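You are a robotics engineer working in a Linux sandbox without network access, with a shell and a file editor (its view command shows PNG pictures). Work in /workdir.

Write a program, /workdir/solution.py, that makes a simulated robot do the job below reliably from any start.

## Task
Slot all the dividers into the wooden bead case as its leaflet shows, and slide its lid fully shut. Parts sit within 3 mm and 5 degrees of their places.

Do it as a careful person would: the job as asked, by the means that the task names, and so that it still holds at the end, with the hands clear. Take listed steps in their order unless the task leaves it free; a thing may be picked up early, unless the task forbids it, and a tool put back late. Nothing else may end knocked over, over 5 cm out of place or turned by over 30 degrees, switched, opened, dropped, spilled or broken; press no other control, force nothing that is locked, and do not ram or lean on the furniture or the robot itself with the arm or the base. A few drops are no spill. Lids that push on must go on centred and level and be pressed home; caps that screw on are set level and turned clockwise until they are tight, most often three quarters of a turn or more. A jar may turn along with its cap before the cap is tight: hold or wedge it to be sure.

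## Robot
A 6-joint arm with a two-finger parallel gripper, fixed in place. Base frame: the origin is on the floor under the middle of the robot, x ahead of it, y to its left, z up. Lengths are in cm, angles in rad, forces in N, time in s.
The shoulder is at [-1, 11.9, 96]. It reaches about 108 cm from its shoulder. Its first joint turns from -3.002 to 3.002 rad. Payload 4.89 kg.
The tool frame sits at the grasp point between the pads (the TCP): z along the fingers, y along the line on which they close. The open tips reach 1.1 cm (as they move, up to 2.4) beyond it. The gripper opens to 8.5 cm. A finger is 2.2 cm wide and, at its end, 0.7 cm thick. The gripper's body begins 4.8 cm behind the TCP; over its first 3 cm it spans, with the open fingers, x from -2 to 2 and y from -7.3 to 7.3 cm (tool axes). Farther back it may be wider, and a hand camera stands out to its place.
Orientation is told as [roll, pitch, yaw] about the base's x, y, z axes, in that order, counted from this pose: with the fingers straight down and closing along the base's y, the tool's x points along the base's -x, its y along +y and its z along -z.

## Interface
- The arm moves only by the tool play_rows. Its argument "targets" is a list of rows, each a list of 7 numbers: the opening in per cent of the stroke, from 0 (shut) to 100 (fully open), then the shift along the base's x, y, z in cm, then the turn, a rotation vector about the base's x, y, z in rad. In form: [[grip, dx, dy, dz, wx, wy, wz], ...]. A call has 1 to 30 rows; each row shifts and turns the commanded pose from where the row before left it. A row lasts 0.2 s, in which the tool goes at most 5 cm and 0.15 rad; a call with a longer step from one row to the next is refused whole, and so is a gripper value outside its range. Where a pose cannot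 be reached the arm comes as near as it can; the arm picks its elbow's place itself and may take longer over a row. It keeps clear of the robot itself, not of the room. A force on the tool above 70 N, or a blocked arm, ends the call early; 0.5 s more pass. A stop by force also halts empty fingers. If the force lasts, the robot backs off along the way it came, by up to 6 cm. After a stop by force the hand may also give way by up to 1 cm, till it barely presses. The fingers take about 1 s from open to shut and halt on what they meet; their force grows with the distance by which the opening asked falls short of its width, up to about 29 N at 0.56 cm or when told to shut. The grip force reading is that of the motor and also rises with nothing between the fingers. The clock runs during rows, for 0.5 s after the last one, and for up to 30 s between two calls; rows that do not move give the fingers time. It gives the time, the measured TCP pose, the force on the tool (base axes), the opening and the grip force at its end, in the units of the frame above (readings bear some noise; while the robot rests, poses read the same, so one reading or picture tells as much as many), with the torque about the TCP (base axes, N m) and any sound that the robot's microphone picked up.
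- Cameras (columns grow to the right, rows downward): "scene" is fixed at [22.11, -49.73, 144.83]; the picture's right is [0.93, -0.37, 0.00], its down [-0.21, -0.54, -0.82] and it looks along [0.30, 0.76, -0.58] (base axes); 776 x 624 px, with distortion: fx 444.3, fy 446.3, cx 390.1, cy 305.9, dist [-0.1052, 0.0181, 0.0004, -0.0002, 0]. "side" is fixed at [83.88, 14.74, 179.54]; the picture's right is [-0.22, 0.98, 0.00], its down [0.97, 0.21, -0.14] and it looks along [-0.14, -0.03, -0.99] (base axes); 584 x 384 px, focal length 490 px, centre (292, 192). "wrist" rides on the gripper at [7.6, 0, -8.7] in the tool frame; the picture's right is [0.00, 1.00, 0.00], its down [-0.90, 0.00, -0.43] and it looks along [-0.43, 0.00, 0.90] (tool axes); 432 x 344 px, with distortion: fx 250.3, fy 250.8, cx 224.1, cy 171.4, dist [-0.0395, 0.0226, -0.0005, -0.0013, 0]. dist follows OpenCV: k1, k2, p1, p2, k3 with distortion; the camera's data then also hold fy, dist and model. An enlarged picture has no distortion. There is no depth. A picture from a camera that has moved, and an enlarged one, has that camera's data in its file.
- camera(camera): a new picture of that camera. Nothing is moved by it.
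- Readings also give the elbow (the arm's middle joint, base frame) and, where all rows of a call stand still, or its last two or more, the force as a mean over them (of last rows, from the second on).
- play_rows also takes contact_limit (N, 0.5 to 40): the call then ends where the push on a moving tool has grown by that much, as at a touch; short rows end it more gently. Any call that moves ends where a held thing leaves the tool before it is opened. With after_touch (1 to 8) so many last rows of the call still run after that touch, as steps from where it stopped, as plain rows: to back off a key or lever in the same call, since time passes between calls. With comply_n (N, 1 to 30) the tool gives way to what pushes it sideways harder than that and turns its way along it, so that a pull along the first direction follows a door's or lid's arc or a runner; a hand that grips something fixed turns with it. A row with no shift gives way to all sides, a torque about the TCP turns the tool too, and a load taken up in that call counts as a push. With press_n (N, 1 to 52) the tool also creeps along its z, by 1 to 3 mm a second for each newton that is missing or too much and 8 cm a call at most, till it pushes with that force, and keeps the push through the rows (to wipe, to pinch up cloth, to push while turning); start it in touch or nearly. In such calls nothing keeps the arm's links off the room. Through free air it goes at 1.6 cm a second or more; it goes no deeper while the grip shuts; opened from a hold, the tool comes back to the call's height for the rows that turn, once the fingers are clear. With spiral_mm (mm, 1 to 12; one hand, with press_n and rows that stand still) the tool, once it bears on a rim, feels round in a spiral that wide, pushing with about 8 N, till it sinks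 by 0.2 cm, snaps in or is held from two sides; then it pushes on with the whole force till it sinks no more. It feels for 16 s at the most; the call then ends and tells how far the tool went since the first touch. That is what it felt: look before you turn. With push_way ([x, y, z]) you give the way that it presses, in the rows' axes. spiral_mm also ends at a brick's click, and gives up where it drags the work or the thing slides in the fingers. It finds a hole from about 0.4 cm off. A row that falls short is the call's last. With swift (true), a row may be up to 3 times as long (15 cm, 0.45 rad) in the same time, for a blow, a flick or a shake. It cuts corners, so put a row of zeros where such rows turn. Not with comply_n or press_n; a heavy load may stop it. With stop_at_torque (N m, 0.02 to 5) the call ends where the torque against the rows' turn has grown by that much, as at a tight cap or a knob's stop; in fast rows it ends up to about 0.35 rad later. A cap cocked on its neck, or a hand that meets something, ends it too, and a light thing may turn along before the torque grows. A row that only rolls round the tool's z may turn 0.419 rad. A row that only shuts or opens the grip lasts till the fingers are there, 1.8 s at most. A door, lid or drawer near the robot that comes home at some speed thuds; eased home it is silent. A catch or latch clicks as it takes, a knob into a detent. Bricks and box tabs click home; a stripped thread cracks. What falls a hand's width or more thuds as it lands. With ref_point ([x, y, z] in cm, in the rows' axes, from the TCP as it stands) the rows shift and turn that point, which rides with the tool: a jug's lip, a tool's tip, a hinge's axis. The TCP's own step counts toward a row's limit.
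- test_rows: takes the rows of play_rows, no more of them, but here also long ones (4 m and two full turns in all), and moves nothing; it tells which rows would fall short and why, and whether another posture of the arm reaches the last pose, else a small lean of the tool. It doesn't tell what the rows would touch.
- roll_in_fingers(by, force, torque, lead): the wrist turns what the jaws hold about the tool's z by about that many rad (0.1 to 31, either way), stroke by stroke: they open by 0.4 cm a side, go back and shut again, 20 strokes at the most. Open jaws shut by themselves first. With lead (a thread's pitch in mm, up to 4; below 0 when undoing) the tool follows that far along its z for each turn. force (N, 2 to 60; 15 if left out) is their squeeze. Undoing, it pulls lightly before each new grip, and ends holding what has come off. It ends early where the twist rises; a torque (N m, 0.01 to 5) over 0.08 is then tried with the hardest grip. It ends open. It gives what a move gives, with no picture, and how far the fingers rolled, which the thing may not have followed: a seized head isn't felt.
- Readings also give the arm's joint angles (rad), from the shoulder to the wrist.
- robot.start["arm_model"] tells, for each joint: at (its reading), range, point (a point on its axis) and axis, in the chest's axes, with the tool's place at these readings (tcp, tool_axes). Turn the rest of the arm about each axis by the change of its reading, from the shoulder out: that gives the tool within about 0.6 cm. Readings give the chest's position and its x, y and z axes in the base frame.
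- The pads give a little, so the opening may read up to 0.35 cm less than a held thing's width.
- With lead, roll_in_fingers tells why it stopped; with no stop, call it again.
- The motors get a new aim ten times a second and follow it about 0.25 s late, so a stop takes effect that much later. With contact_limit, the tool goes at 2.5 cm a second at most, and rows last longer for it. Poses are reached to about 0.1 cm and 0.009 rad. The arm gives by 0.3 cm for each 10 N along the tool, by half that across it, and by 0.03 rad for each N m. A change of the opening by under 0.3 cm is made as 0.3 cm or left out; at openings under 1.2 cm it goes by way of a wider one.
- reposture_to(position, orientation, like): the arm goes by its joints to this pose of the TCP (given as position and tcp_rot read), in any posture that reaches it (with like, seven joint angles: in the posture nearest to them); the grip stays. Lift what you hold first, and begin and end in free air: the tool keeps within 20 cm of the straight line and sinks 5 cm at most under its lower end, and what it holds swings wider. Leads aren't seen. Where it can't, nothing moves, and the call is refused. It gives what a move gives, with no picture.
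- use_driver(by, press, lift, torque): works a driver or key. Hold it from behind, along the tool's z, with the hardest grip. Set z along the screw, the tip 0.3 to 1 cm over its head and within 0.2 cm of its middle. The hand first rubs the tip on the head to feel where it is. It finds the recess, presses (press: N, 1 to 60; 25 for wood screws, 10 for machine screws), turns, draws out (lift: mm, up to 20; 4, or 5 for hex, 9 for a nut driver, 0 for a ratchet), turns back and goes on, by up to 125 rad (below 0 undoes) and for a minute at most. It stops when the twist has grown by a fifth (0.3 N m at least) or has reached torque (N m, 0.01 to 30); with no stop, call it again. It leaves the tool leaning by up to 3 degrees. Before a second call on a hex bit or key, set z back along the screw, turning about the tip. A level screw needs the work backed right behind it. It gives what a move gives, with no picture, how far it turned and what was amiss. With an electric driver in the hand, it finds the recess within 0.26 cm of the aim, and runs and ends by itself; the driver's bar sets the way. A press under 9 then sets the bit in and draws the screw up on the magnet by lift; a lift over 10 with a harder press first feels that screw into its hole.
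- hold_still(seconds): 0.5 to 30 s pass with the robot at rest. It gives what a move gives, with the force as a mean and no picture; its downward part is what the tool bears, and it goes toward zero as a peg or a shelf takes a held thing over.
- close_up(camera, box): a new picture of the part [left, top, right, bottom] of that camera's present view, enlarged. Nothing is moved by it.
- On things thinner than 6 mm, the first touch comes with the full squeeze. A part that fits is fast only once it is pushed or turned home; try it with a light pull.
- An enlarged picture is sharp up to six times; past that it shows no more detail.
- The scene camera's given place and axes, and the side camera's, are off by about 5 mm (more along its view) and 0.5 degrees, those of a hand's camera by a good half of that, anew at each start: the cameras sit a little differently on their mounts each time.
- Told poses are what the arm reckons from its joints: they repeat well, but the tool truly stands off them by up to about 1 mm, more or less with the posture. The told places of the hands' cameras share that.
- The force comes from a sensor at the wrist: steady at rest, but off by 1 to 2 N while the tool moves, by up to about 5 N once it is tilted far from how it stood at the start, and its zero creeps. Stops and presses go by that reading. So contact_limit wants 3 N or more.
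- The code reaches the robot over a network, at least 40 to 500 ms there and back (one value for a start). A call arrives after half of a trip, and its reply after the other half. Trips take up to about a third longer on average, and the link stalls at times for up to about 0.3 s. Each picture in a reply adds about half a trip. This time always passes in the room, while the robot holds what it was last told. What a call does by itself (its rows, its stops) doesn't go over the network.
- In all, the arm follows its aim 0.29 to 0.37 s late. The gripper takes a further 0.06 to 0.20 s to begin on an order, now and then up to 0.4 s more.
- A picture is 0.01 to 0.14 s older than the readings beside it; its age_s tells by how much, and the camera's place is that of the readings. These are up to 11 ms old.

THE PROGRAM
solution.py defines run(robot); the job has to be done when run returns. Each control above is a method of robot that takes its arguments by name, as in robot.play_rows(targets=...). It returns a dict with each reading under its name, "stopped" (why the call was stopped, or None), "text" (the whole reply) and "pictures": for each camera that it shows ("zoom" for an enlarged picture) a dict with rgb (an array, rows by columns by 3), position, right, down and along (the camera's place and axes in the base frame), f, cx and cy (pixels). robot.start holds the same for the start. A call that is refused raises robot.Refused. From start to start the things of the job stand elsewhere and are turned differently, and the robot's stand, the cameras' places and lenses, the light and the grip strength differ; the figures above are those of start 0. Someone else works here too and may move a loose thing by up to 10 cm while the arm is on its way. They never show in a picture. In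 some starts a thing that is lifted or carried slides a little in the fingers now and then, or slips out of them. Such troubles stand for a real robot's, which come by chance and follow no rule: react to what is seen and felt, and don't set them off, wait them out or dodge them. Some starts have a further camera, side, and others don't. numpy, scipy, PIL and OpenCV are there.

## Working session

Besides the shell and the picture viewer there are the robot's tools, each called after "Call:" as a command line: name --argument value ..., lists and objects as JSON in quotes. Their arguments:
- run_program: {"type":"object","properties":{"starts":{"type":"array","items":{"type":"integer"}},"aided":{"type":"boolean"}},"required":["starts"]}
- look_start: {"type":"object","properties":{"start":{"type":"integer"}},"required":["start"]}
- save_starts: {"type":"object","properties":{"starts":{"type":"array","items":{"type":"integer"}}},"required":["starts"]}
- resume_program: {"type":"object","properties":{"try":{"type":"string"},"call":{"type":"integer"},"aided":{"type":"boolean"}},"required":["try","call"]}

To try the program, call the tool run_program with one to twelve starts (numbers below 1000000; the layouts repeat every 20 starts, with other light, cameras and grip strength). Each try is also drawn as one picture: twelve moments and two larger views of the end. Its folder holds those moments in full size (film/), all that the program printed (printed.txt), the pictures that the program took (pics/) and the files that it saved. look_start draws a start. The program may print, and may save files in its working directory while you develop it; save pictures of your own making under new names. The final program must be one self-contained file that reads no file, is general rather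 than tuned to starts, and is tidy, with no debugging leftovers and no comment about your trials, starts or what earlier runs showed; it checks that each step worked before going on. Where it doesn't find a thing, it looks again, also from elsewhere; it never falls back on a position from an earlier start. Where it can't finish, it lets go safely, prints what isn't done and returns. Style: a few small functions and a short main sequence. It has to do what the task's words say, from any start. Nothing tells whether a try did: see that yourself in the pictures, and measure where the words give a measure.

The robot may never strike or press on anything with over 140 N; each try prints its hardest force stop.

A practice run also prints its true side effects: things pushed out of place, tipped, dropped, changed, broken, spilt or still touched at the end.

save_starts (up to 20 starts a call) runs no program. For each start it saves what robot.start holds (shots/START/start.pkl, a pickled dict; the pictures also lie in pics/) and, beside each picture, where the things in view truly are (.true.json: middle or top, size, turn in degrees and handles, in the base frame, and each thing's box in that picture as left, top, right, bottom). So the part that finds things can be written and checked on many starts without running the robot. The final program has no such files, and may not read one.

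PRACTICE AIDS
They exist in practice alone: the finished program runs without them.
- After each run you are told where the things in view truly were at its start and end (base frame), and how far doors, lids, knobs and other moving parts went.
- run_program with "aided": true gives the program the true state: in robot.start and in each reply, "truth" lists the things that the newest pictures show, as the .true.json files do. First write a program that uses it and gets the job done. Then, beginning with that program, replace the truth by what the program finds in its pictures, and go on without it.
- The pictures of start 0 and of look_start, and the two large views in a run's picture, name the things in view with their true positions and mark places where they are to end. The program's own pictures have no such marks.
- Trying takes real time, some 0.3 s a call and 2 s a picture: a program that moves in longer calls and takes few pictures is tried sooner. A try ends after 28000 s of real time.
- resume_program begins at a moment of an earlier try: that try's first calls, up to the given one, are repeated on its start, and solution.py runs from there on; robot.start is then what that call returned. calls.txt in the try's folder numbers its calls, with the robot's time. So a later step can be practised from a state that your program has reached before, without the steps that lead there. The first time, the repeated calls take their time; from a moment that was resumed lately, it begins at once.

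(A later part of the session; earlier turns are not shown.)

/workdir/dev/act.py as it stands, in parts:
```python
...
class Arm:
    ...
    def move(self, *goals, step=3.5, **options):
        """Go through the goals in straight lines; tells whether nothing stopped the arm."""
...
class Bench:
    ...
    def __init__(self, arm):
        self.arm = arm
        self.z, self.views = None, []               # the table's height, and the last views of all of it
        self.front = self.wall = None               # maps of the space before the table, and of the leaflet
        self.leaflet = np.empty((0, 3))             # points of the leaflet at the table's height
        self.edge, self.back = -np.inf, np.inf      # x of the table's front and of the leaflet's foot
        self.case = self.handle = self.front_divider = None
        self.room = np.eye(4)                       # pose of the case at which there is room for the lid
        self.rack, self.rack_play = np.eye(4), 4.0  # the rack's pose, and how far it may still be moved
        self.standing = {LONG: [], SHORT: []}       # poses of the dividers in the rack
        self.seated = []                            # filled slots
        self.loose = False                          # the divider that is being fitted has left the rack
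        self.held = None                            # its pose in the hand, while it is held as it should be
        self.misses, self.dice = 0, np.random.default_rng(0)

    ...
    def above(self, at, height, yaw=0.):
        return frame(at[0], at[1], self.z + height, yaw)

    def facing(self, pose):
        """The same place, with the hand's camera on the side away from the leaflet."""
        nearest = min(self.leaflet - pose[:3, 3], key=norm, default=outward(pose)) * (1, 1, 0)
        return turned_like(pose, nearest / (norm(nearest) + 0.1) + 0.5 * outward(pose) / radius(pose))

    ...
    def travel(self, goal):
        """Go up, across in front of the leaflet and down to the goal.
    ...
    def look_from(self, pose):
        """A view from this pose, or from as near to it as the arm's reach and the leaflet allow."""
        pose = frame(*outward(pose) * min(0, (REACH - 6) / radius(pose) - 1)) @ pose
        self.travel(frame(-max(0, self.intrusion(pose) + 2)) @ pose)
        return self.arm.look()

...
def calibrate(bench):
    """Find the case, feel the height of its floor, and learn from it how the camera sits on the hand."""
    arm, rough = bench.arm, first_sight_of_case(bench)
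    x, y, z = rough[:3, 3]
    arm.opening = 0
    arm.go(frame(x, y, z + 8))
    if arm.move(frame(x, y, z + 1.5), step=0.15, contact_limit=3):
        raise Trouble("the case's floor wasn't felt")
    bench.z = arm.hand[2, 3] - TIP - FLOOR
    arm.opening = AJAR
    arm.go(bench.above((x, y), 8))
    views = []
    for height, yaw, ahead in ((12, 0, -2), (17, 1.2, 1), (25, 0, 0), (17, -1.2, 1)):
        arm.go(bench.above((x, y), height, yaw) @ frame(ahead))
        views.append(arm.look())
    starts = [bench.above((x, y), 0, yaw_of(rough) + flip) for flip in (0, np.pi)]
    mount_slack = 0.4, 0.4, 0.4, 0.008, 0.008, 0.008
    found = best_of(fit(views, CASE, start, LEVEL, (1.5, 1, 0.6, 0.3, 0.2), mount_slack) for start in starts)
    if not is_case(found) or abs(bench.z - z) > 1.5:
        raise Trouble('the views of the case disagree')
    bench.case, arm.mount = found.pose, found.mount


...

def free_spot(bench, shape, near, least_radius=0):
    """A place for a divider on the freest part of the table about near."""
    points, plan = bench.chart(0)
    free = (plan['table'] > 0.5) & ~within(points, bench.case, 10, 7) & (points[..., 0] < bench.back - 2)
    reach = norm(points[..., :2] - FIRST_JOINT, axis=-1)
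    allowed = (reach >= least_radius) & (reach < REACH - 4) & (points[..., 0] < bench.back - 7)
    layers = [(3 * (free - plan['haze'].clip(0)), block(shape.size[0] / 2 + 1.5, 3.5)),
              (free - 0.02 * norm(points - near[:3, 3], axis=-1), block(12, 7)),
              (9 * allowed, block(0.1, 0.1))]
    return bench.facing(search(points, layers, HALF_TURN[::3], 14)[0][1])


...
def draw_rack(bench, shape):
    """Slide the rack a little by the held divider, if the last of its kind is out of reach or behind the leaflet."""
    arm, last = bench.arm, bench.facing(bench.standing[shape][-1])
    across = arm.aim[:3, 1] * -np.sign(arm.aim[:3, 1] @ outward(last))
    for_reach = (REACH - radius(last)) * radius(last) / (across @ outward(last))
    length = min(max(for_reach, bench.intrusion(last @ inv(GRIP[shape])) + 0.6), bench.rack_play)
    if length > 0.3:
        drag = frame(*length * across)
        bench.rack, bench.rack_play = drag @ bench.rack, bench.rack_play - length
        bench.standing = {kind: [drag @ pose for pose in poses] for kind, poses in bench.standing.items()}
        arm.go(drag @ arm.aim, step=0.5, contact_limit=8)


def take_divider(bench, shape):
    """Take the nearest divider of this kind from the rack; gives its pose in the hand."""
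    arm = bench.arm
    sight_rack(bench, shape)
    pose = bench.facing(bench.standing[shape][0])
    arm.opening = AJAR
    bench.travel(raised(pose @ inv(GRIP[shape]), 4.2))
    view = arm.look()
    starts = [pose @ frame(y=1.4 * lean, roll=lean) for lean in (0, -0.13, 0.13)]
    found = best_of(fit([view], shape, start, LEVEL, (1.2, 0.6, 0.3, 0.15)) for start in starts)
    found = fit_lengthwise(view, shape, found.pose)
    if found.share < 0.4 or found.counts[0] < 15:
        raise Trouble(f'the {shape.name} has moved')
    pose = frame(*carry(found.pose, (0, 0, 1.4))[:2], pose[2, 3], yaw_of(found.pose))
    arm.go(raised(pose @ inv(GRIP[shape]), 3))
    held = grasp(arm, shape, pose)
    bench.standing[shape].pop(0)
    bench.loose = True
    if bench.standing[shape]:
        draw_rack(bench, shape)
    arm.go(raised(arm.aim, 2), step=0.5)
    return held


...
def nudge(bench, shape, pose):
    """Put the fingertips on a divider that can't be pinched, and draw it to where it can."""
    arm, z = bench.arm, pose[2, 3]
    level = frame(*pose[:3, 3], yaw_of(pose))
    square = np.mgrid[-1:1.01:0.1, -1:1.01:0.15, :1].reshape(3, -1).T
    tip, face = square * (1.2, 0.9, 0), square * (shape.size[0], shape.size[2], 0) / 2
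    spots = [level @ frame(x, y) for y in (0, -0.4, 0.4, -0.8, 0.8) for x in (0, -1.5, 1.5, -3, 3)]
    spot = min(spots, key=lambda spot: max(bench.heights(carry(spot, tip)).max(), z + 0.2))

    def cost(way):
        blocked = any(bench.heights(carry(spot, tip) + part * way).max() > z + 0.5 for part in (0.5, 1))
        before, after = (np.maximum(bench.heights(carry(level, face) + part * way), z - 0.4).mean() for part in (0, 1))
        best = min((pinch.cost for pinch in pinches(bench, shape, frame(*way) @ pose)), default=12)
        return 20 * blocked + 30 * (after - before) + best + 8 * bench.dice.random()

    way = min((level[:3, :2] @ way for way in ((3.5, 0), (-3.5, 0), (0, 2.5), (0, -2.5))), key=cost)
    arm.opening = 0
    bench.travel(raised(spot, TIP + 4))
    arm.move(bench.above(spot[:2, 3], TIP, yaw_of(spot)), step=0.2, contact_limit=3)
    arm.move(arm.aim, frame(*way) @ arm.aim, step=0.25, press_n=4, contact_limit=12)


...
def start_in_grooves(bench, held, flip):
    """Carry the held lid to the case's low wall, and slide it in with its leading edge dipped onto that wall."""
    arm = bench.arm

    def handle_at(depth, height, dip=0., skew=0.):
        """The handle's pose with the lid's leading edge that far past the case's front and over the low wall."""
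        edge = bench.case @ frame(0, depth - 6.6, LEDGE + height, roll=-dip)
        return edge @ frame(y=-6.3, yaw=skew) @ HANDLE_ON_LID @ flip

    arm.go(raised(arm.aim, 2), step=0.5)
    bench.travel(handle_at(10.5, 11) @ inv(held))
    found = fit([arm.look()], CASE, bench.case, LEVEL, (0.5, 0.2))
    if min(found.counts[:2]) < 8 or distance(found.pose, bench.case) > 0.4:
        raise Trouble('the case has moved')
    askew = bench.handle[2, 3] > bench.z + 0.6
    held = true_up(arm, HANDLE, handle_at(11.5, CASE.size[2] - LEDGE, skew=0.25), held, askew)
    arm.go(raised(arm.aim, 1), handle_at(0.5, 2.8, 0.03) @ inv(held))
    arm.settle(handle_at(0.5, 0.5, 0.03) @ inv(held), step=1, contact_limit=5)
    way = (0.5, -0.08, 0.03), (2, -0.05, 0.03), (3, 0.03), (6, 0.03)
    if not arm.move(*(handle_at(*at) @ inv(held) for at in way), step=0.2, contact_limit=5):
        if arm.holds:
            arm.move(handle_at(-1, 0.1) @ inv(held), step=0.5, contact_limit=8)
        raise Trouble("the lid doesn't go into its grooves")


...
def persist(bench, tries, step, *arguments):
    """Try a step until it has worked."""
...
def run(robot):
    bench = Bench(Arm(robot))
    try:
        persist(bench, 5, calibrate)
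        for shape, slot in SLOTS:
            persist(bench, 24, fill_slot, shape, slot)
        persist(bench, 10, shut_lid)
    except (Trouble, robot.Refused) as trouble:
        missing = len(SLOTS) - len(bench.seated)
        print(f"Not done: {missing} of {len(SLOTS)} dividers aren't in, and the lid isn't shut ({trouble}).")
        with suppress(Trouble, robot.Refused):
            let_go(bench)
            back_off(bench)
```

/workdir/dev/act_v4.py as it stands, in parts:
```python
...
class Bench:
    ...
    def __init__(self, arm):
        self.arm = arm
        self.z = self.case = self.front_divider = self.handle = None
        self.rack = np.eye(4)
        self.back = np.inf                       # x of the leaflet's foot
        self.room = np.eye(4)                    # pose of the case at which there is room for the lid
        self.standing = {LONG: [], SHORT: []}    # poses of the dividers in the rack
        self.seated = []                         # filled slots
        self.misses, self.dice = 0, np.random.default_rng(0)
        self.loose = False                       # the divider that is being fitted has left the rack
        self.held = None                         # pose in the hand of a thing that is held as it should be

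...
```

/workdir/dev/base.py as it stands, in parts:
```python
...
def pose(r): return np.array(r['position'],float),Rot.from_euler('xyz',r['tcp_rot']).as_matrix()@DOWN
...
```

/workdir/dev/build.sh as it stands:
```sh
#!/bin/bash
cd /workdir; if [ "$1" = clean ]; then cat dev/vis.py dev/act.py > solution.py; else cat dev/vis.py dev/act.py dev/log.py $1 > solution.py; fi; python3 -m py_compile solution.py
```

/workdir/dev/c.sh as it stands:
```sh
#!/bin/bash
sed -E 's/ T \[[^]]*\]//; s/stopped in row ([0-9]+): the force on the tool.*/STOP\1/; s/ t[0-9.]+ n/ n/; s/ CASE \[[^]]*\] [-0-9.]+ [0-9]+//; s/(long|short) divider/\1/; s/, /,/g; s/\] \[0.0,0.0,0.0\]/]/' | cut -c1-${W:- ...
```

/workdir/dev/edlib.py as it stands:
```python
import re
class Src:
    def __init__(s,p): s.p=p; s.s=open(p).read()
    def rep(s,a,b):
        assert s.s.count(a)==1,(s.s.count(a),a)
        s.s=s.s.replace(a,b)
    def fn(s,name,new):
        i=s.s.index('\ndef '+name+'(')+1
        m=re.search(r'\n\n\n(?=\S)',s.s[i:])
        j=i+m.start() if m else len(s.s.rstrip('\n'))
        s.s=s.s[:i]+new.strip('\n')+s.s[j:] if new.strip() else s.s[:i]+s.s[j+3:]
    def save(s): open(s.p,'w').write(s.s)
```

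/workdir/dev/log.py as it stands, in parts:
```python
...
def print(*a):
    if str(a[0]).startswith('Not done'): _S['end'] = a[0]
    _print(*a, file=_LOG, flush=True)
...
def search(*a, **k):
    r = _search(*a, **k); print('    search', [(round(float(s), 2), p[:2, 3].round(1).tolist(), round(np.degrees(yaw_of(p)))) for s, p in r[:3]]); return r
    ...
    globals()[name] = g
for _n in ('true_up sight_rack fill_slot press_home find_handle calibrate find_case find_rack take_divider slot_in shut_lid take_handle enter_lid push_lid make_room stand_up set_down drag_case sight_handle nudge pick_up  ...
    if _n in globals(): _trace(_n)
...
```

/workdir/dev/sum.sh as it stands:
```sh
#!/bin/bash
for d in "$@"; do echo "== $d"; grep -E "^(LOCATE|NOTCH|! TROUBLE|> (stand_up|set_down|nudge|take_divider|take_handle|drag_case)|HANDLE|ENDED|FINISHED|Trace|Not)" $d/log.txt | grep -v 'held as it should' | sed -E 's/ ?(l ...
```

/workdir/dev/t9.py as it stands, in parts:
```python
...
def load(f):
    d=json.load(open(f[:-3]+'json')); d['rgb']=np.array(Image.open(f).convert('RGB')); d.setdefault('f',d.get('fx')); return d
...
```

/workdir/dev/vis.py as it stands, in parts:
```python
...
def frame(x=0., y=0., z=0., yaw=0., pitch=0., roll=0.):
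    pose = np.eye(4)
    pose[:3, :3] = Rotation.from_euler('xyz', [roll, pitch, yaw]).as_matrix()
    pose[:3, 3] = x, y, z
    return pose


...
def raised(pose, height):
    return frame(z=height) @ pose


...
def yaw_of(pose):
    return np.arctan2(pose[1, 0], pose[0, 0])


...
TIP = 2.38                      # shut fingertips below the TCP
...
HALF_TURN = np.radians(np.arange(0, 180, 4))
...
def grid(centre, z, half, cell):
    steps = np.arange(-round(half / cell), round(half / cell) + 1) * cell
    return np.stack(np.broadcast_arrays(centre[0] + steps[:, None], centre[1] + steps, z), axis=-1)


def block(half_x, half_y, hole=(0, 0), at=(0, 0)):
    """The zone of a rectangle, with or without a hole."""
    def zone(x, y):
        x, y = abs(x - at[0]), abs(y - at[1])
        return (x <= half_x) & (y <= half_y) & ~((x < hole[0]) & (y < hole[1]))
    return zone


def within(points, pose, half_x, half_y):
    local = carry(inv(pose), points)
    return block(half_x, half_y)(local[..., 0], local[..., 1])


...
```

Call:
run_program --starts '[210,211,212,213,214,215,216,217,218,219]'

```text
start 210: the program ran to its end; ended at 583 s after 311 calls; force stops 0; side effects: none; picture: runs/027_start210/film.png
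truly, at the start (base frame, cm): wooden bead case middle [67.3, 10.7, 76.1], turned -12.0 degrees; long divider middle [66.1, 30.0, 76.0], turned -76.0 degrees; long divider middle [74.9, 32.3, 76.0], turned -76.0 degrees; short divider middle [60.3, 28.5, 76.0], turned -76.0 degrees; short divider middle [63.2, 29.3, 76.0], turned -76.0 degrees; short divider middle [69.0, 30.8, 76.0], turned -76.0 degrees; short divider middle [72.0, 31.5, 76.0], turned -76.0 degrees; short divider middle [77.8, 33.0, 76.0], turned -76.0 degrees; sliding lid middle [68.4, -14.8, 74.9], turned 8.0 degrees; divider rack middle [69.0, 30.8, 74.8], turned -76.0 degrees
truly, at the end (base frame, cm): wooden bead case middle [67.4, 11.1, 76.1], turned -12.0 degrees; long divider middle [67.8, 13.0, 75.8], turned -12.0 degrees; long divider middle [67.0, 9.3, 75.8], turned -12.0 degrees; short divider middle [61.7, 12.3, 75.8], turned 78.0 degrees; short divider middle [73.1, 9.9, 75.8], turned 78.0 degrees; short divider middle [64.6, 11.7, 75.8], turned 78.0 degrees; short divider middle [70.2, 10.5, 75.8], turned 78.0 degrees; short divider middle [67.4, 11.1, 75.8], turned 78.0 degrees; sliding lid middle [67.4, 10.8, 78.2], turned -12.0 degrees; case leaflet middle [89.2, 10.0, 88.9], turned -90.0 degrees; divider rack middle [68.8, 30.7, 74.8], turned -76.0 degrees; sample stand middle [77.1, -30.5, 82.3], turned -70.0 degrees
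FINISHED
0 troubles

start 211: the program ran to its end; ended at 730 s after 350 calls; force stops 0; side effects: none; picture: runs/027_start211/film.png
truly, at the start (base frame, cm): wooden bead case middle [79.7, 13.4, 76.1], turned -83.0 degrees; long divider middle [73.6, 39.7, 76.0], turned -93.0 degrees; long divider middle [82.6, 39.2, 76.0], turned -93.0 degrees; short divider middle [67.6, 40.1, 76.0], turned -93.0 degrees; short divider middle [70.6, 39.9, 76.0], turned -93.0 degrees; short divider middle [76.6, 39.6, 76.0], turned -93.0 degrees; short divider middle [79.6, 39.4, 76.0], turned -93.0 degrees; short divider middle [85.6, 39.0, 76.0], turned -93.0 degrees; sliding lid middle [68.6, -14.0, 74.9], turned 116.0 degrees
truly, at the end (base frame, cm): wooden bead case middle [80.2, 13.5, 76.1], turned -83.0 degrees; long divider middle [82.2, 13.7, 75.8], turned 97.0 degrees; long divider middle [78.4, 13.2, 75.8], turned 97.0 degrees; short divider middle [79.5, 19.3, 75.8], turned -173.0 degrees; short divider middle [81.0, 7.7, 75.8], turned -173.0 degrees; short divider middle [79.9, 16.3, 75.8], turned -172.0 degrees; short divider middle [80.6, 10.6, 75.8], turned -173.0 degrees; short divider middle [80.2, 13.5, 75.8], turned -173.0 degrees; sliding lid middle [80.0, 13.5, 78.2], turned -83.0 degrees; case leaflet middle [97.9, 17.3, 88.9], turned -92.0 degrees; divider rack middle [76.5, 39.6, 74.8], turned -93.0 degrees; sample stand middle [87.1, -25.5, 82.3], turned -70.0 degrees
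FINISHED
3 troubles

start 212: the program ran to its end; ended at 863 s after 427 calls; force stops 0; side effects: none; picture: runs/027_start212/film.png
truly, at the start (base frame, cm): wooden bead case middle [64.6, 1.8, 76.1], turned -144.0 degrees; long divider middle [61.5, 31.0, 76.0], turned -109.0 degrees; long divider middle [70.0, 28.1, 76.0], turned -109.0 degrees; short divider middle [55.8, 32.9, 76.0], turned -109.0 degrees; short divider middle [58.6, 32.0, 76.0], turned -109.0 degrees; short divider middle [64.3, 30.0, 76.0], turned -109.0 degrees; short divider middle [67.2, 29.0, 76.0], turned -109.0 degrees; short divider middle [72.8, 27.1, 76.0], turned -109.0 degrees; sliding lid middle [60.2, -27.0, 74.9], turned 135.0 degrees; case leaflet middle [87.8, 0.2, 88.9], turned -89.0 degrees; sample stand middle [77.1, -35.5, 82.3], turned -70.0 degrees
truly, at the end (base frame, cm): wooden bead case middle [67.3, 8.7, 76.1], turned -142.0 degrees; long divider middle [68.5, 7.3, 75.8], turned -142.0 degrees; long divider middle [66.1, 10.2, 75.8], turned -142.0 degrees; short divider middle [71.8, 12.3, 75.8], turned 128.0 degrees; short divider middle [62.7, 5.2, 75.8], turned 128.0 degrees; short divider middle [69.6, 10.5, 75.8], turned 128.0 degrees; short divider middle [65.0, 7.0, 75.8], turned 128.0 degrees; short divider middle [67.3, 8.7, 75.8], turned 128.0 degrees; sliding lid middle [67.1, 9.0, 78.2], turned -142.0 degrees; case leaflet middle [87.8, 0.2, 88.9], turned -89.0 degrees; divider rack middle [64.1, 30.1, 74.8], turned -109.0 degrees
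FINISHED
8 troubles

start 213: the program ran to its end; ended at 590 s after 315 calls; force stops 0; side effects: none; picture: runs/027_start213/film.png
truly, at the start (base frame, cm): wooden bead case middle [60.1, 9.3, 76.1], turned 99.0 degrees; long divider middle [66.3, 32.8, 76.0], turned -64.0 degrees; long divider middle [74.4, 36.7, 76.0], turned -64.0 degrees; short divider middle [60.9, 30.2, 76.0], turned -64.0 degrees; short divider middle [63.6, 31.5, 76.0], turned -64.0 degrees; short divider middle [69.0, 34.1, 76.0], turned -64.0 degrees; short divider middle [71.7, 35.4, 76.0], turned -64.0 degrees; short divider middle [77.1, 38.0, 76.0], turned -64.0 degrees; sliding lid middle [56.2, -20.3, 74.9], turned 94.0 degrees; divider rack middle [69.0, 34.1, 74.8], turned -64.0 degrees; case leaflet middle [82.7, 1.1, 88.9], turned -90.0 degrees
truly, at the end (base frame, cm): wooden bead case middle [53.7, 9.2, 76.1], turned 100.0 degrees; long divider middle [51.9, 8.8, 75.8], turned -80.0 degrees; long divider middle [55.6, 9.5, 75.8], turned -80.0 degrees; short divider middle [54.8, 3.5, 75.8], turned 10.0 degrees; short divider middle [52.7, 14.9, 75.8], turned 10.0 degrees; short divider middle [54.3, 6.3, 75.8], turned 10.0 degrees; short divider middle [53.2, 12.0, 75.8], turned 10.0 degrees; short divider middle [53.7, 9.2, 75.8], turned 10.0 degrees; sliding lid middle [54.0, 9.3, 78.2], turned 100.0 degrees; case leaflet middle [82.7, 1.1, 88.9], turned -90.0 degrees; divider rack middle [69.1, 34.1, 74.8], turned -64.0 degrees; sample stand middle [72.1, -30.5, 82.3], turned -70.0 degrees
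FINISHED
0 troubles

start 214: the program ran to its end; ended at 728 s after 341 calls; force stops 0; side effects: none; picture: runs/027_start214/film.png
truly, at the start (base frame, cm): wooden bead case middle [61.6, 11.1, 76.1], turned 0.0 degrees; long divider middle [58.0, 30.8, 76.0], turned -95.0 degrees; long divider middle [67.0, 30.0, 76.0], turned -95.0 degrees; short divider middle [52.0, 31.3, 76.0], turned -95.0 degrees; short divider middle [55.0, 31.0, 76.0], turned -95.0 degrees; short divider middle [61.0, 30.5, 76.0], turned -95.0 degrees; short divider middle [64.0, 30.3, 76.0], turned -95.0 degrees; short divider middle [69.9, 29.7, 76.0], turned -95.0 degrees; sliding lid middle [64.5, -11.8, 74.9], turned -34.0 degrees; divider rack middle [61.0, 30.5, 74.8], turned -95.0 degrees; case leaflet middle [84.8, 10.9, 88.9], turned -93.0 degrees
truly, at the end (base frame, cm): wooden bead case middle [61.6, 11.6, 76.1], turned -1.0 degrees; long divider middle [61.6, 13.5, 75.8], turned 179.0 degrees; long divider middle [61.6, 9.7, 75.8], turned 179.0 degrees; short divider middle [55.8, 11.7, 75.8], turned -91.0 degrees; short divider middle [67.4, 11.6, 75.8], turned 89.0 degrees; short divider middle [58.7, 11.7, 75.8], turned -91.0 degrees; short divider middle [64.5, 11.6, 75.8], turned 89.0 degrees; short divider middle [61.6, 11.6, 75.8], turned -91.0 degrees; sliding lid middle [61.6, 11.3, 78.2], turned -1.0 degrees; case leaflet middle [84.8, 10.9, 88.9], turned -93.0 degrees; divider rack middle [60.7, 30.5, 74.8], turned -95.0 degrees; sample stand middle [77.1, -30.5, 82.3], turned -70.0 degrees
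FINISHED
1 troubles

start 215: the program ran to its end; ended at 657 s after 358 calls; force stops 0; side effects: none; picture: runs/027_start215/film.png
truly, at the start (base frame, cm): wooden bead case middle [61.7, 9.2, 76.1], turned -158.0 degrees; long divider middle [71.4, 34.2, 76.0], turned -91.0 degrees; long divider middle [80.4, 34.1, 76.0], turned -91.0 degrees; short divider middle [65.4, 34.3, 76.0], turned -91.0 degrees; short divider middle [68.4, 34.3, 76.0], turned -91.0 degrees; short divider middle [74.4, 34.2, 76.0], turned -91.0 degrees; short divider middle [77.4, 34.1, 76.0], turned -91.0 degrees; short divider middle [83.4, 34.1, 76.0], turned -91.0 degrees; sliding lid middle [62.8, -12.1, 74.9], turned 12.0 degrees
truly, at the end (base frame, cm): wooden bead case middle [61.8, 8.9, 76.1], turned -157.0 degrees; long divider middle [62.6, 7.1, 75.8], turned 23.0 degrees; long divider middle [61.1, 10.6, 75.8], turned 23.0 degrees; short divider middle [67.2, 11.1, 75.8], turned -67.0 degrees; short divider middle [56.5, 6.6, 75.8], turned -67.0 degrees; short divider middle [64.5, 10.0, 75.8], turned -67.0 degrees; short divider middle [59.1, 7.8, 75.8], turned -67.0 degrees; short divider middle [61.9, 8.8, 75.8], turned -67.0 degrees; sliding lid middle [61.7, 9.1, 78.2], turned -157.0 degrees; case leaflet middle [83.0, 1.0, 88.9], turned -83.0 degrees; divider rack middle [70.8, 34.3, 74.8], turned -93.0 degrees
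FINISHED
4 troubles

start 216: the program ran to its end; ended at 730 s after 324 calls; force stops 0; side effects: none; picture: runs/027_start216/film.png
truly, at the start (base frame, cm): wooden bead case middle [66.7, 8.6, 76.1], turned -3.0 degrees; long divider middle [59.6, 28.9, 76.0], turned -101.0 degrees; long divider middle [68.5, 27.1, 76.0], turned -101.0 degrees; short divider middle [53.7, 30.1, 76.0], turned -101.0 degrees; short divider middle [56.7, 29.5, 76.0], turned -101.0 degrees; short divider middle [62.6, 28.3, 76.0], turned -101.0 degrees; short divider middle [65.5, 27.7, 76.0], turned -101.0 degrees; short divider middle [71.4, 26.5, 76.0], turned -101.0 degrees; sliding lid middle [60.0, -15.3, 74.9], turned 111.0 degrees; case leaflet middle [88.3, 9.2, 88.9], turned -88.0 degrees; divider rack middle [62.6, 28.3, 74.8], turned -101.0 degrees
truly, at the end (base frame, cm): wooden bead case middle [66.6, 9.0, 76.1], turned -3.0 degrees; long divider middle [66.7, 10.9, 75.8], turned 177.0 degrees; long divider middle [66.5, 7.1, 75.8], turned 176.0 degrees; short divider middle [60.8, 9.3, 75.8], turned -94.0 degrees; short divider middle [72.4, 8.6, 75.8], turned -94.0 degrees; short divider middle [63.7, 9.1, 75.8], turned -94.0 degrees; short divider middle [69.5, 8.8, 75.8], turned -94.0 degrees; short divider middle [66.6, 9.0, 75.8], turned -94.0 degrees; sliding lid middle [66.6, 8.7, 78.2], turned -3.0 degrees; case leaflet middle [88.3, 9.2, 88.9], turned -88.0 degrees; divider rack middle [62.5, 28.3, 74.8], turned -103.0 degrees; sample stand middle [77.1, -30.5, 82.3], turned -70.0 degrees
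FINISHED
0 troubles

start 217: the program ran to its end; ended at 678 s after 357 calls; force stops 0; side effects: none; picture: runs/027_start217/film.png
truly, at the start (base frame, cm): wooden bead case middle [60.9, 1.3, 76.1], turned -69.0 degrees; long divider middle [54.1, 31.3, 76.0], turned -61.0 degrees; long divider middle [62.0, 35.7, 76.0], turned -61.0 degrees; short divider middle [48.9, 28.4, 76.0], turned -61.0 degrees; short divider middle [51.5, 29.8, 76.0], turned -61.0 degrees; short divider middle [56.7, 32.8, 76.0], turned -61.0 degrees; short divider middle [59.4, 34.2, 76.0], turned -61.0 degrees; short divider middle [64.6, 37.2, 76.0], turned -61.0 degrees; sliding lid middle [54.7, -25.2, 74.9], turned 73.0 degrees; divider rack middle [56.7, 32.8, 74.8], turned -61.0 degrees; case leaflet middle [83.2, 17.3, 88.9], turned -92.0 degrees
truly, at the end (base frame, cm): wooden bead case middle [61.0, 1.3, 76.1], turned -69.0 degrees; long divider middle [62.8, 2.0, 75.8], turned -69.0 degrees; long divider middle [59.2, 0.6, 75.8], turned -69.0 degrees; short divider middle [58.9, 6.8, 75.8], turned 21.0 degrees; short divider middle [63.0, -4.1, 75.8], turned 21.0 degrees; short divider middle [59.9, 4.0, 75.8], turned 21.0 degrees; short divider middle [62.0, -1.4, 75.8], turned 21.0 degrees; short divider middle [61.0, 1.3, 75.8], turned 21.0 degrees; sliding lid middle [60.7, 1.2, 78.2], turned -69.0 degrees; case leaflet middle [83.2, 17.3, 88.9], turned -92.0 degrees; sample stand middle [72.1, -30.5, 82.3], turned -70.0 degrees; divider rack middle [56.1, 32.4, 74.8], turned -62.0 degrees; pink melon bead middle [55.1, -41.0, 75.8], turned -90.0 degrees; gold spacer bead middle [60.3, -41.0, 75.4], turned -90.0 degrees; purple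 round bead middle [65.5, -41.0, 75.7], turned -90.0 degrees; pin board middle [62.9, -41.0, 74.7], turned -90.0 degrees
FINISHED
2 troubles

start 218: the program ran to its end; ended at 639 s after 323 calls; force stops 0; side effects: none; picture: runs/027_start218/film.png
truly, at the start (base frame, cm): wooden bead case middle [69.7, -2.4, 76.1], turned 133.0 degrees; long divider middle [69.6, 25.2, 76.0], turned -83.0 degrees; long divider middle [78.5, 26.3, 76.0], turned -83.0 degrees; short divider middle [63.6, 24.4, 76.0], turned -83.0 degrees; short divider middle [66.6, 24.8, 76.0], turned -83.0 degrees; short divider middle [72.6, 25.5, 76.0], turned -83.0 degrees; short divider middle [75.6, 25.9, 76.0], turned -83.0 degrees; short divider middle [81.5, 26.6, 76.0], turned -83.0 degrees; sliding lid middle [68.0, -31.6, 74.9], turned -81.0 degrees; case leaflet middle [92.2, 0.5, 88.9], turned -90.0 degrees; divider rack middle [72.6, 25.5, 74.8], turned -83.0 degrees
truly, at the end (base frame, cm): wooden bead case middle [67.5, -3.0, 76.1], turned 160.0 degrees; long divider middle [66.9, -4.8, 75.8], turned -20.0 degrees; long divider middle [68.2, -1.2, 75.8], turned -20.0 degrees; short divider middle [73.0, -5.0, 75.8], turned 70.0 degrees; short divider middle [62.0, -1.1, 75.8], turned 70.0 degrees; short divider middle [70.2, -4.0, 75.8], turned 70.0 degrees; short divider middle [64.8, -2.1, 75.8], turned 70.0 degrees; short divider middle [67.5, -3.1, 75.8], turned 71.0 degrees; sliding lid middle [67.6, -2.8, 78.2], turned 160.0 degrees; case leaflet middle [92.2, 0.5, 88.9], turned -90.0 degrees; divider rack middle [72.1, 25.5, 74.8], turned -84.0 degrees
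FINISHED
0 troubles

start 219: the program ran to its end; ended at 677 s after 330 calls; force stops 0; side effects: none; picture: runs/027_start219/film.png
truly, at the start (base frame, cm): wooden bead case middle [79.3, 10.5, 76.1], turned -20.0 degrees; long divider middle [82.7, 31.4, 76.0], turned -92.0 degrees; long divider middle [91.7, 31.1, 76.0], turned -92.0 degrees; short divider middle [76.7, 31.6, 76.0], turned -92.0 degrees; short divider middle [79.7, 31.5, 76.0], turned -92.0 degrees; short divider middle [85.7, 31.3, 76.0], turned -92.0 degrees; short divider middle [88.7, 31.2, 76.0], turned -92.0 degrees; short divider middle [94.7, 31.0, 76.0], turned -92.0 degrees; sliding lid middle [85.3, -7.4, 74.9], turned 1.0 degrees
truly, at the end (base frame, cm): wooden bead case middle [79.5, 10.9, 76.1], turned -21.0 degrees; long divider middle [80.2, 12.7, 75.8], turned 159.0 degrees; long divider middle [78.8, 9.2, 75.8], turned 159.0 degrees; short divider middle [74.1, 13.0, 75.8], turned -111.0 degrees; short divider middle [85.0, 8.8, 75.8], turned -111.0 degrees; short divider middle [76.8, 12.0, 75.8], turned -111.0 degrees; short divider middle [82.2, 9.9, 75.8], turned -111.0 degrees; short divider middle [79.5, 10.9, 75.8], turned -111.0 degrees; sliding lid middle [79.4, 10.7, 78.2], turned -21.0 degrees; case leaflet middle [104.2, 10.0, 88.9], turned -90.0 degrees; divider rack middle [82.5, 31.4, 74.8], turned -92.0 degrees; sample stand middle [92.1, -30.5, 82.3], turned -70.0 degrees
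FINISHED
0 troubles
```

```bash
cd /workdir; grep -H "TROUBLE" runs/027_*/log.txt | grep -v "held as it should" | sed 's/runs.027_start//; s/.log.txt:! TROUBLE in//; s/; the comm.*//' | cut -c1-150; grep -H "^HANDLE" runs/02[67]_*/log.txt | awk -F: '{l[$1]=$2} END{for(k in l) print substr(k,15,3), l[k]}' | sort | tr '\n' ';'
```

```text
211 slot_in stopped in row 6: the held thing left the tool
212 calibrate the views of the case disagree
212 slot_in stopped in row 4: the held thing left the tool
212 slot_in stopped in row 6: the held thing left the tool
212 enter_lid the lid doesn't go into its grooves
214 take_handle the fingers missed the lid
215 slot_in stopped in row 5: the held thing left the tool
215 find_loose a short divider is lost
217 take_handle the fingers missed the lid
217 enter_lid the lid doesn't go into its grooves
200 HANDLE [0.05, -4.31, 3.64] [-0.0, -0.1, -0.6];201 HANDLE [0.02, -4.32, 3.6] [0.1, -0.1, 0.9];202 HANDLE [-0.03, -4.29, 3.66] [-0.2, 1.6, -1.8];203 HANDLE [-0.01, -4.26, 3.6] [0.2, 0.8, 0.4];204 HANDLE [-0.03, -4.21, 3.61] [-0.1, -0.3, 1.3];205 HANDLE [0.04, -4.27, 3.58] [0.1, -0.8, -1.3];206 HANDLE [-0.01, -4.28, 3.58] [-0.0, 1.1, -0.5];207 HANDLE [0.06, -4.22, 3.58] [0.0, -1.1, -0.2];208 HANDLE [-0.01, -4.27, 3.67] [-0.1, -0.3, -1.0];209 HANDLE [0.08, -4.28, 3.6] [0.2, -0.8, -1.4];210 HANDLE [0.08, -4.28, 3.53] [-0.1, -0.4, 0.3];211 HANDLE [-0.02, -4.27, 3.59] [0.1, -0.4, -0.2];212 HANDLE [-0.06, -4.26, 3.53] [0.0, 0.8, 0.6];213 HANDLE [-0.03, -4.33, 3.61] [-0.1, 0.6, -2.6];214 HANDLE [0.05, -4.29, 3.59] [-0.0, -0.5, -0.7];215 HANDLE [-0.05, -4.3, 3.57] [0.1, 0.5, 1.2];216 HANDLE [0.03, -4.27, 3.61] [0.0, 0.1, -0.9];217 HANDLE [0.0, -4.19, 3.52] [-0.3, -0.8, 2.1];218 HANDLE [0.01, -4.28, 3.59] [-0.3, 0.7, 0.3];219 HANDLE [0.01, -4.25,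 3.57] [-0.2, -1.4, 1.6];
```

```bash
cd /workdir && for s in 212 217; do n=$(grep -n "TROUBLE in enter_lid" runs/027_start$s/log.txt | head -1 | cut -d: -f1); sed -n "$((n-22)),$((n-6))p" runs/027_start$s/log.txt | dev/c.sh | grep -v camera; echo; done; W=200 dev/sum.sh runs/027_start215 | grep -v '^> take_divider | top [0-9.]* | $' | head -5
```

```text
  356 n5 [62.95,-24.27,78.93] [0.007,0.005,-0.784] F [0.3,0.4,-0.9] gap 1.4 
  357 n28 [62.82,14.02,91.29] [0.004,0.0,0.662] F [0.2,0.6,-0.6] gap 1.4 
    fit case [67.03,9.04,73.98] [-142.1,0.0,0.0] d [0.02,0.0,0.0] [-0.0,0.0,0.0] share 0.88 n [74,62,0] err 0.193
> true_up lid
  359 n3 [62.77,12.43,83.64] [0.002,0.002,0.915] F [0.0,0.7,-0.7] gap 1.4 
  360 n12 [62.8,12.45,81.14] [0.0,0.005,0.913] F [0.2,0.8,1.3] gap 1.4 STOP10
    fit lid [62.85,12.55,78.48] [52.3,0.0,0.0] d [0.01,0.02,0.0] [-0.0,0.0,0.0] share 1.00 n [0,6,6] err 0.215
  362 n2 [62.73,12.46,82.17] [0.0,0.005,0.913] F [0.3,0.6,-0.5] gap 1.4 
< true_up [0.12,0.02,-2.66] [-0.0,-0.3,0.0]
  363 n5 [56.9,21.87,83.35] [0.031,0.003,0.663] F [0.7,0.3,-0.9] gap 1.4 
  364 n3 [56.9,21.87,81.08] [0.031,0.004,0.665] F [0.2,0.7,-0.2] gap 1.4 
  365 n30 [57.86,20.63,80.6] [0.021,0.0,0.665] F [0.5,0.6,0.5] gap 1.4 STOP14
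  366 n7 [55.98,23.17,80.23] [0.0,0.009,0.662] F [0.3,0.5,-0.5] gap 1.4 
> set_down
  367 n30 [63.01,-20.87,84.41] [0.0,0.005,-0.785] F [0.2,0.6,-0.6] gap 1.4 

    fit case [60.99,0.95,74.04] [-69.6,0.0,0.0] d [0.02,-0.03,0.0] [0.1,0.0,0.0] share 0.95 n [81,76,0] err 0.110
> true_up lid
  287 n3 [56.45,-1.8,83.76] [0.0,-0.005,-0.958] F [-0.5,1.1,-1.6] gap 1.4 
  288 n12 [56.39,-1.82,81.19] [0.0,-0.005,-0.96] F [-0.2,0.4,0.9] gap 1.4 STOP10
    fit lid [56.44,-2.0,78.54] [-54.9,0.0,0.0] d [0.0,-0.06,0.0] [0.1,0.0,0.0] share 1.00 n [0,6,10] err 0.163
  290 n2 [56.4,-1.79,82.15] [0.0,-0.005,-0.96] F [0.0,0.4,-1.4] gap 1.4 
< true_up [0.16,-0.06,-2.65] [0.1,0.3,0.0]
  291 n5 [45.7,-4.53,83.37] [-0.033,0.004,-1.218] F [0.1,0.6,-0.5] gap 1.4 
  292 n3 [45.73,-4.5,81.09] [-0.035,0.004,-1.217] F [0.2,0.5,-1.1] gap 1.4 
  293 n1 [45.7,-4.48,81.07] [-0.028,-0.007,-1.217] F [0.1,0.7,-0.9] gap 1.4 
  294 n1 [45.72,-4.5,81.15] [-0.028,-0.007,-1.217] F [-0.1,0.1,-0.6] gap 1.4 
  295 n30 [48.82,-3.29,80.35] [0.002,-0.004,-1.22] F [0.4,1.3,0.5] gap 1.4 STOP23
  296 n10 [44.17,-5.2,80.4] [-0.007,-0.002,-1.218] F [-0.4,0.4,-1.5] gap 1.4 
> set_down
  297 n30 [59.79,-5.38,84.38] [-0.004,0.002,1.228] F [-0.6,1.1,-0.6] gap 1.4 

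== runs/027_start215

> take_divider | ! slot_in stopped in row 5: LEFT | ! find_loose a is lost | 
LOCATE 1 lid [63.71, -16.06, 75.22] [10.8, 2.8, -54.3] TRUE None | HANDLE [7.75, 24.05, 0.3] [169.7, 0.0, 0.0] | 
LOCATE 2 lid [63.77, -16.06, 75.11] [10.5, 1.2, -48.9] TRUE None | HANDLE [7.73, 24.04, 0.3] [169.6, 0.0, 0.0] | 
```

```bash
cd /workdir && python3 - <<'E'
import json,glob,numpy as np
for s in range(20):
    T={}
    for f in glob.glob(f'shots/{s}/pics/*.true.json'):
        d=json.load(open(f)); ts=d if isinstance(d,list) else d.get('things',d)
        for t in ts: T.setdefault(t['name'],{})[tuple(t['centre'])]=t
    one=lambda k:(lambda t:(t['centre'][:2],t['yaw']))(list(T[k].values())[0]) if k in T else None
    r=lambda c:np.hypot(c[0]-6,c[1])
    sh=[c for c in T['short divider']]; 
    mid=sorted(sh,key=r)[2]
    print(s,'stand',one('sample stand') and one('sample stand')[0],'leaf',one('case leaflet'),'case',one('wooden bead case'),'lid',one('sliding lid'),'rack',mid[:2],list(T['short divider'].values())[0]['yaw'],'far %.1f'%max(map(r,sh)),'lid r %.0f'%r(one('sliding lid')[0]))
E
```

```text
0 stand None leaf None case ([75.5, 5.4], 88.0) lid ([72.4, -14.7], -5.0) rack (87.0, 28.2) -108.0 far 93.1 lid r 68
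1 stand None leaf None case ([71.6, 14.8], -157.0) lid ([71.7, -8.5], -78.0) rack (73.8, 40.3) -80.0 far 87.4 lid r 66
2 stand None leaf None case ([67.0, 9.6], 144.0) lid ([78.7, -14.0], -81.0) rack (73.9, 32.9) -95.0 far 83.4 lid r 74
3 stand None leaf ([89.1, 10.0], -90.0) case ([73.9, -2.0], 93.0) lid ([56.9, -16.1], 100.0) rack (64.2, 32.5) -81.0 far 75.1 lid r 53
4 stand None leaf None case ([74.6, 4.0], -123.0) lid ([74.5, -18.6], 17.0) rack (73.3, 27.8) -101.0 far 80.5 lid r 71
5 stand None leaf None case ([71.6, 0.1], 96.0) lid ([71.9, -23.5], 108.0) rack (77.9, 30.4) -90.0 far 86.4 lid r 70
6 stand None leaf None case ([78.1, -10.2], 160.0) lid ([77.6, -36.5], 102.0) rack (79.0, 20.2) -114.0 far 82.9 lid r 80
7 stand [77.1, -30.5] leaf ([83.2, 2.2], -90.0) case ([57.7, 10.0], 83.0) lid ([65.6, -11.9], 3.0) rack (76.2, 34.8) -81.0 far 87.0 lid r 61
8 stand [72.1, -40.5] leaf None case ([60.2, -4.8], -11.0) lid ([56.8, -31.5], 83.0) rack (63.8, 17.9) -102.0 far 68.4 lid r 60
9 stand [82.1, -45.5] leaf None case ([70.3, -6.6], 51.0) lid ([66.9, -29.4], -171.0) rack (72.1, 19.1) -91.0 far 77.5 lid r 68
10 stand [77.1, -30.5] leaf ([89.2, 10.0], -90.0) case ([67.3, 10.7], -12.0) lid ([68.4, -14.8], 8.0) rack (69.0, 30.8) -76.0 far 79.0 lid r 64
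11 stand None leaf None case ([79.7, 13.4], -83.0) lid ([68.6, -14.0], 116.0) rack (76.6, 39.6) -93.0 far 88.7 lid r 64
12 stand None leaf None case ([64.6, 1.8], -144.0) lid ([60.2, -27.0], 135.0) rack (64.3, 30.0) -109.0 far 72.1 lid r 61
13 stand [72.1, -30.5] leaf ([82.7, 1.1], -90.0) case ([60.1, 9.3], 99.0) lid ([56.2, -20.3], 94.0) rack (69.0, 34.1) -64.0 far 80.7 lid r 54
14 stand None leaf None case ([61.6, 11.1], 0.0) lid ([64.5, -11.8], -34.0) rack (61.0, 30.5) -95.0 far 70.5 lid r 60
15 stand None leaf None case ([61.7, 9.2], -158.0) lid ([62.8, -12.1], 12.0) rack (74.5, 34.2) -91.0 far 84.6 lid r 58
16 stand None leaf None case ([66.7, 8.6], -3.0) lid ([60.0, -15.3], 111.0) rack (62.6, 28.3) -101.0 far 70.6 lid r 56
17 stand None leaf ([83.2, 17.4], -92.0) case ([60.9, 1.3], -69.0) lid ([54.7, -25.2], 73.0) rack (56.7, 32.8) -61.0 far 69.4 lid r 55
18 stand None leaf None case ([69.7, -2.4], 133.0) lid ([68.0, -31.6], -81.0) rack (72.6, 25.5) -83.0 far 80.0 lid r 70
19 stand None leaf None case ([79.3, 10.5], -20.0) lid ([85.3, -7.3], 1.0) rack (85.7, 31.3) -92.0 far 94.0 lid r 80
```

```bash
cd /workdir && cp dev/act.py dev/act_v7.py && python3 - <<'E'
import sys; sys.path.insert(0,'dev')
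from edlib import Src
s=Src('dev/act.py')
s.rep("""        self.rack, self.rack_play = np.eye(4), 4.0  # the rack's pose, and how far it may still be moved
""","""        self.rack, self.drawn = np.eye(4), np.zeros(3)      # the rack's pose, and how far it has been drawn
""")
s.rep("""        self.rack, self.drawn = np.eye(4), np.zeros(3)      # the rack's pose, and how far it has been drawn
""","""        self.rack = np.eye(4)
        self.drawn = np.zeros(3)                    # how far the rack has been drawn from its place
""")
s.rep("""+ 0.6), bench.rack_play)""","""+ 0.6), 10 - norm(bench.drawn))""")
s.rep("""bench.rack, bench.rack_play = drag @ bench.rack, bench.rack_play - length""","""bench.rack, bench.drawn = drag @ bench.rack, bench.drawn + length * across""")
s.rep("""Slide the rack a little by the held divider""","""Slide the rack nearer by the held divider""")
s.rep("""    arm.opening = 0
    bench.travel(raised(spot, TIP + 4))
    arm.move(bench.above(spot[:2, 3], TIP, yaw_of(spot)), step=0.2, contact_limit=3)
    arm.move(arm.aim, frame(*way) @ arm.aim, step=0.25, press_n=4, contact_limit=12)
""","""    slide(bench, spot, way)
""")
s.rep("""    arm, z = bench.arm, pose[2, 3]
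    level = frame(*pose[:3, 3], yaw_of(pose))""","""    z, level = pose[2, 3], frame(*pose[:3, 3], yaw_of(pose))""")
s.rep('''    """Put the fingertips on a divider that can't be pinched, and draw it to where it can."""''','''    """Slide a divider that can't be pinched to where it can."""''')
s.rep('''def free_spot(''','''def slide(bench, spot, way):
    """Put the fingertips on what lies at that spot, and draw it along."""
    arm = bench.arm
    arm.opening = 0
    bench.travel(raised(spot, TIP + 4))
    arm.move(bench.above(spot[:2, 3], TIP, yaw_of(spot)), step=0.2, contact_limit=3)
    arm.move(arm.aim, frame(*way) @ arm.aim, step=0.25, press_n=4, contact_limit=12)


def free_spot(''')
s.rep('''def take_divider(''','''def sight_empty_rack(bench):
    view = bench.look_from(raised(bench.facing(bench.rack), 28))
    points = grid(bench.rack[:2, 3], bench.z + 1, 28, 0.25)
    plan = view.plan(points)
    body = (plan['seen'] - plan['table'] - plan['white']) * ~within(points, bench.case, 11, 8)
    layers = [(body, block(5.6, 10.8)), (-body, block(7.6, 12.8, (5.6, 10.8)))]
    bench.rack = raised(search(points, layers, HALF_TURN, 15)[0][1], -1)
    return bench.rack


def return_rack(bench):
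    """Slide the empty rack back, if it has been drawn far."""
    for _ in range(3):
        if norm(bench.drawn) < 3:
            return
        before = sight_empty_rack(bench)
        slide(bench, bench.facing(frame(*5 * bench.drawn / norm(bench.drawn)) @ before), -bench.drawn)
        bench.drawn += (sight_empty_rack(bench) - before)[:3, 3]
    if norm(bench.drawn) >= 3:
        print("Not done: the rack isn't back in its place.")


def take_divider(''')
s.rep("""        persist(bench, 10, shut_lid)""","""        persist(bench, 3, return_rack)
        persist(bench, 10, shut_lid)""")
s.rep("for at in way), step=0.2, contact_limit=5):","for at in way), step=0.2, contact_limit=8):")
s.save()
s=Src('dev/log.py'); s.rep("nudge pick_up find_loose'","nudge pick_up find_loose return_rack sight_empty_rack'"); s.save()
E
echo "REACH = 85.0" > dev/inj_reach.py; dev/build.sh dev/inj_reach.py
```

```text
(no output)
```

Call:
run_program --starts '[220,239,235,231]' --aided true

```text
start 220: the program ran to its end; ended at 813 s after 432 calls; force stops 0; side effects: none; picture: runs/028_start220/film.png
truly, at the start (base frame, cm): wooden bead case middle [75.5, 5.4, 76.1], turned 88.0 degrees; long divider middle [84.1, 29.2, 76.0], turned -108.0 degrees; long divider middle [92.7, 26.4, 76.0], turned -108.0 degrees; short divider middle [78.4, 31.0, 76.0], turned -108.0 degrees; short divider middle [81.2, 30.1, 76.0], turned -108.0 degrees; short divider middle [87.0, 28.2, 76.0], turned -108.0 degrees; short divider middle [89.8, 27.3, 76.0], turned -108.0 degrees; short divider middle [95.5, 25.5, 76.0], turned -108.0 degrees; sliding lid middle [72.4, -14.7, 74.9], turned -5.0 degrees
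truly, at the end (base frame, cm): wooden bead case middle [75.6, 4.8, 76.1], turned 88.0 degrees; long divider middle [73.7, 4.9, 75.8], turned 87.0 degrees; long divider middle [77.5, 4.7, 75.8], turned 87.0 degrees; short divider middle [75.3, -1.1, 75.8], turned -2.0 degrees; short divider middle [72.9, 17.6, 74.1], turned -2.0 degrees; short divider middle [78.1, 31.2, 76.0], turned -108.0 degrees; short divider middle [80.9, 30.2, 76.0], turned -108.0 degrees; short divider middle [86.6, 28.3, 76.0], turned -108.0 degrees; sliding lid middle [72.4, -14.7, 74.9], turned -5.0 degrees; divider rack middle [78.1, 31.1, 74.8], turned -108.0 degrees; case leaflet middle [95.1, -5.2, 88.9], turned -88.0 degrees
Not done: 4 of 7 dividers aren't in, and the lid isn't shut (the short divider lies out of grasp).
26 troubles

start 239: the program ran to its end; ended at 684 s after 355 calls; force stops 0; side effects: none; picture: runs/028_start239/film.png
truly, at the start (base frame, cm): wooden bead case middle [79.3, 10.5, 76.1], turned -20.0 degrees; long divider middle [82.7, 31.4, 76.0], turned -92.0 degrees; long divider middle [91.7, 31.1, 76.0], turned -92.0 degrees; short divider middle [76.7, 31.6, 76.0], turned -92.0 degrees; short divider middle [79.7, 31.5, 76.0], turned -92.0 degrees; short divider middle [85.7, 31.3, 76.0], turned -92.0 degrees; short divider middle [88.7, 31.2, 76.0], turned -92.0 degrees; short divider middle [94.7, 31.0, 76.0], turned -92.0 degrees; sliding lid middle [85.3, -7.4, 74.9], turned 1.0 degrees
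truly, at the end (base frame, cm): wooden bead case middle [79.5, 10.9, 76.1], turned -22.0 degrees; long divider middle [80.2, 12.6, 75.8], turned 158.0 degrees; long divider middle [78.8, 9.1, 75.8], turned 158.0 degrees; short divider middle [74.1, 13.0, 75.8], turned -112.0 degrees; short divider middle [84.9, 8.7, 75.8], turned -112.0 degrees; short divider middle [76.8, 12.0, 75.8], turned -112.0 degrees; short divider middle [82.2, 9.8, 75.8], turned -112.0 degrees; short divider middle [79.5, 10.9, 75.8], turned -112.0 degrees; sliding lid middle [79.4, 10.6, 78.2], turned -22.0 degrees; case leaflet middle [104.2, 10.0, 88.9], turned -90.0 degrees; divider rack middle [81.2, 31.7, 74.8], turned -93.0 degrees; sample stand middle [92.1, -30.5, 82.3], turned -70.0 degrees
Not done: the rack isn't back in its place.
0 troubles

start 235: the program ran to its end; ended at 2100 s after 1054 calls; force stops 0; side effects: none; picture: runs/028_start235/film.png
truly, at the start (base frame, cm): wooden bead case middle [61.7, 9.2, 76.1], turned -158.0 degrees; long divider middle [71.4, 34.2, 76.0], turned -91.0 degrees; long divider middle [80.4, 34.1, 76.0], turned -91.0 degrees; short divider middle [65.4, 34.3, 76.0], turned -91.0 degrees; short divider middle [68.4, 34.3, 76.0], turned -91.0 degrees; short divider middle [74.4, 34.2, 76.0], turned -91.0 degrees; short divider middle [77.4, 34.1, 76.0], turned -91.0 degrees; short divider middle [83.4, 34.1, 76.0], turned -91.0 degrees; sliding lid middle [62.8, -12.1, 74.9], turned 12.0 degrees; pink melon bead middle [60.1, -41.0, 75.8], turned -90.0 degrees; gold spacer bead middle [65.3, -41.0, 75.4], turned -90.0 degrees; sample stand middle [77.1, -30.5, 82.3], turned -70.0 degrees; case leaflet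 middle [83.0, 1.0, 88.9], turned -83.0 degrees; pin board middle [67.9, -41.0, 74.7], turned -90.0 degrees; purple round bead middle [70.5, -41.0, 75.7], turned -90.0 degrees
truly, at the end (base frame, cm): wooden bead case middle [58.8, 14.4, 76.1], turned -157.0 degrees; long divider middle [59.6, 12.7, 75.8], turned 23.0 degrees; long divider middle [58.1, 16.2, 75.8], turned 24.0 degrees; short divider middle [64.2, 16.7, 75.8], turned -67.0 degrees; short divider middle [64.4, -20.1, 74.4], turned -150.0 degrees; short divider middle [70.8, 34.2, 76.0], turned -92.0 degrees; short divider middle [73.8, 34.1, 76.0], turned -92.0 degrees; short divider middle [79.8, 33.9, 76.0], turned -92.0 degrees; sliding lid middle [62.1, -13.5, 74.9], turned 10.0 degrees; sample stand middle [77.5, -31.4, 82.3], turned -77.0 degrees; purple round bead middle [70.5, -41.0, 75.7], turned -90.0 degrees; pin board middle [67.9, -41.0, 74.7], turned -90.0 degrees; pink melon bead middle [60.1, -41.0, 75.8], turned -90.0 degrees; case leaflet middle [83.0, 1.0, 88.9], turned -83.0 degrees; yellow round bead middle [75.7, -41.0, 75.7], turned -90.0 degrees; bare pen middle [71.1, -54.0, 82.2], turned -90.0 degrees
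Not done: 4 of 7 dividers aren't in, and the lid isn't shut (the fingers missed the short divider).
49 troubles

start 231: the program ran to its end; ended at 771 s after 330 calls; force stops 0; side effects: none; picture: runs/028_start231/film.png
truly, at the start (base frame, cm): wooden bead case middle [79.7, 13.4, 76.1], turned -83.0 degrees; long divider middle [73.6, 39.8, 76.0], turned -93.0 degrees; long divider middle [82.6, 39.3, 76.0], turned -93.0 degrees; short divider middle [67.6, 40.1, 76.0], turned -93.0 degrees; short divider middle [70.6, 39.9, 76.0], turned -93.0 degrees; short divider middle [76.6, 39.6, 76.0], turned -93.0 degrees; short divider middle [79.6, 39.4, 76.0], turned -93.0 degrees; short divider middle [85.6, 39.1, 76.0], turned -93.0 degrees; sliding lid middle [68.6, -14.0, 74.9], turned 116.0 degrees
truly, at the end (base frame, cm): wooden bead case middle [80.3, 13.4, 76.1], turned -83.0 degrees; long divider middle [82.2, 13.6, 75.8], turned 97.0 degrees; long divider middle [78.4, 13.2, 75.8], turned 97.0 degrees; short divider middle [79.7, 19.1, 75.8], turned -174.0 degrees; short divider middle [81.0, 7.6, 75.8], turned -173.0 degrees; short divider middle [80.0, 16.2, 75.8], turned -173.0 degrees; short divider middle [80.6, 10.4, 75.8], turned -173.0 degrees; short divider middle [80.4, 13.3, 75.8], turned -173.0 degrees; sliding lid middle [80.0, 13.3, 78.2], turned -83.0 degrees; case leaflet middle [97.9, 17.4, 88.9], turned -92.0 degrees; divider rack middle [74.8, 39.9, 74.8], turned -94.0 degrees; sample stand middle [87.1, -25.5, 82.3], turned -70.0 degrees
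FINISHED
0 troubles
```

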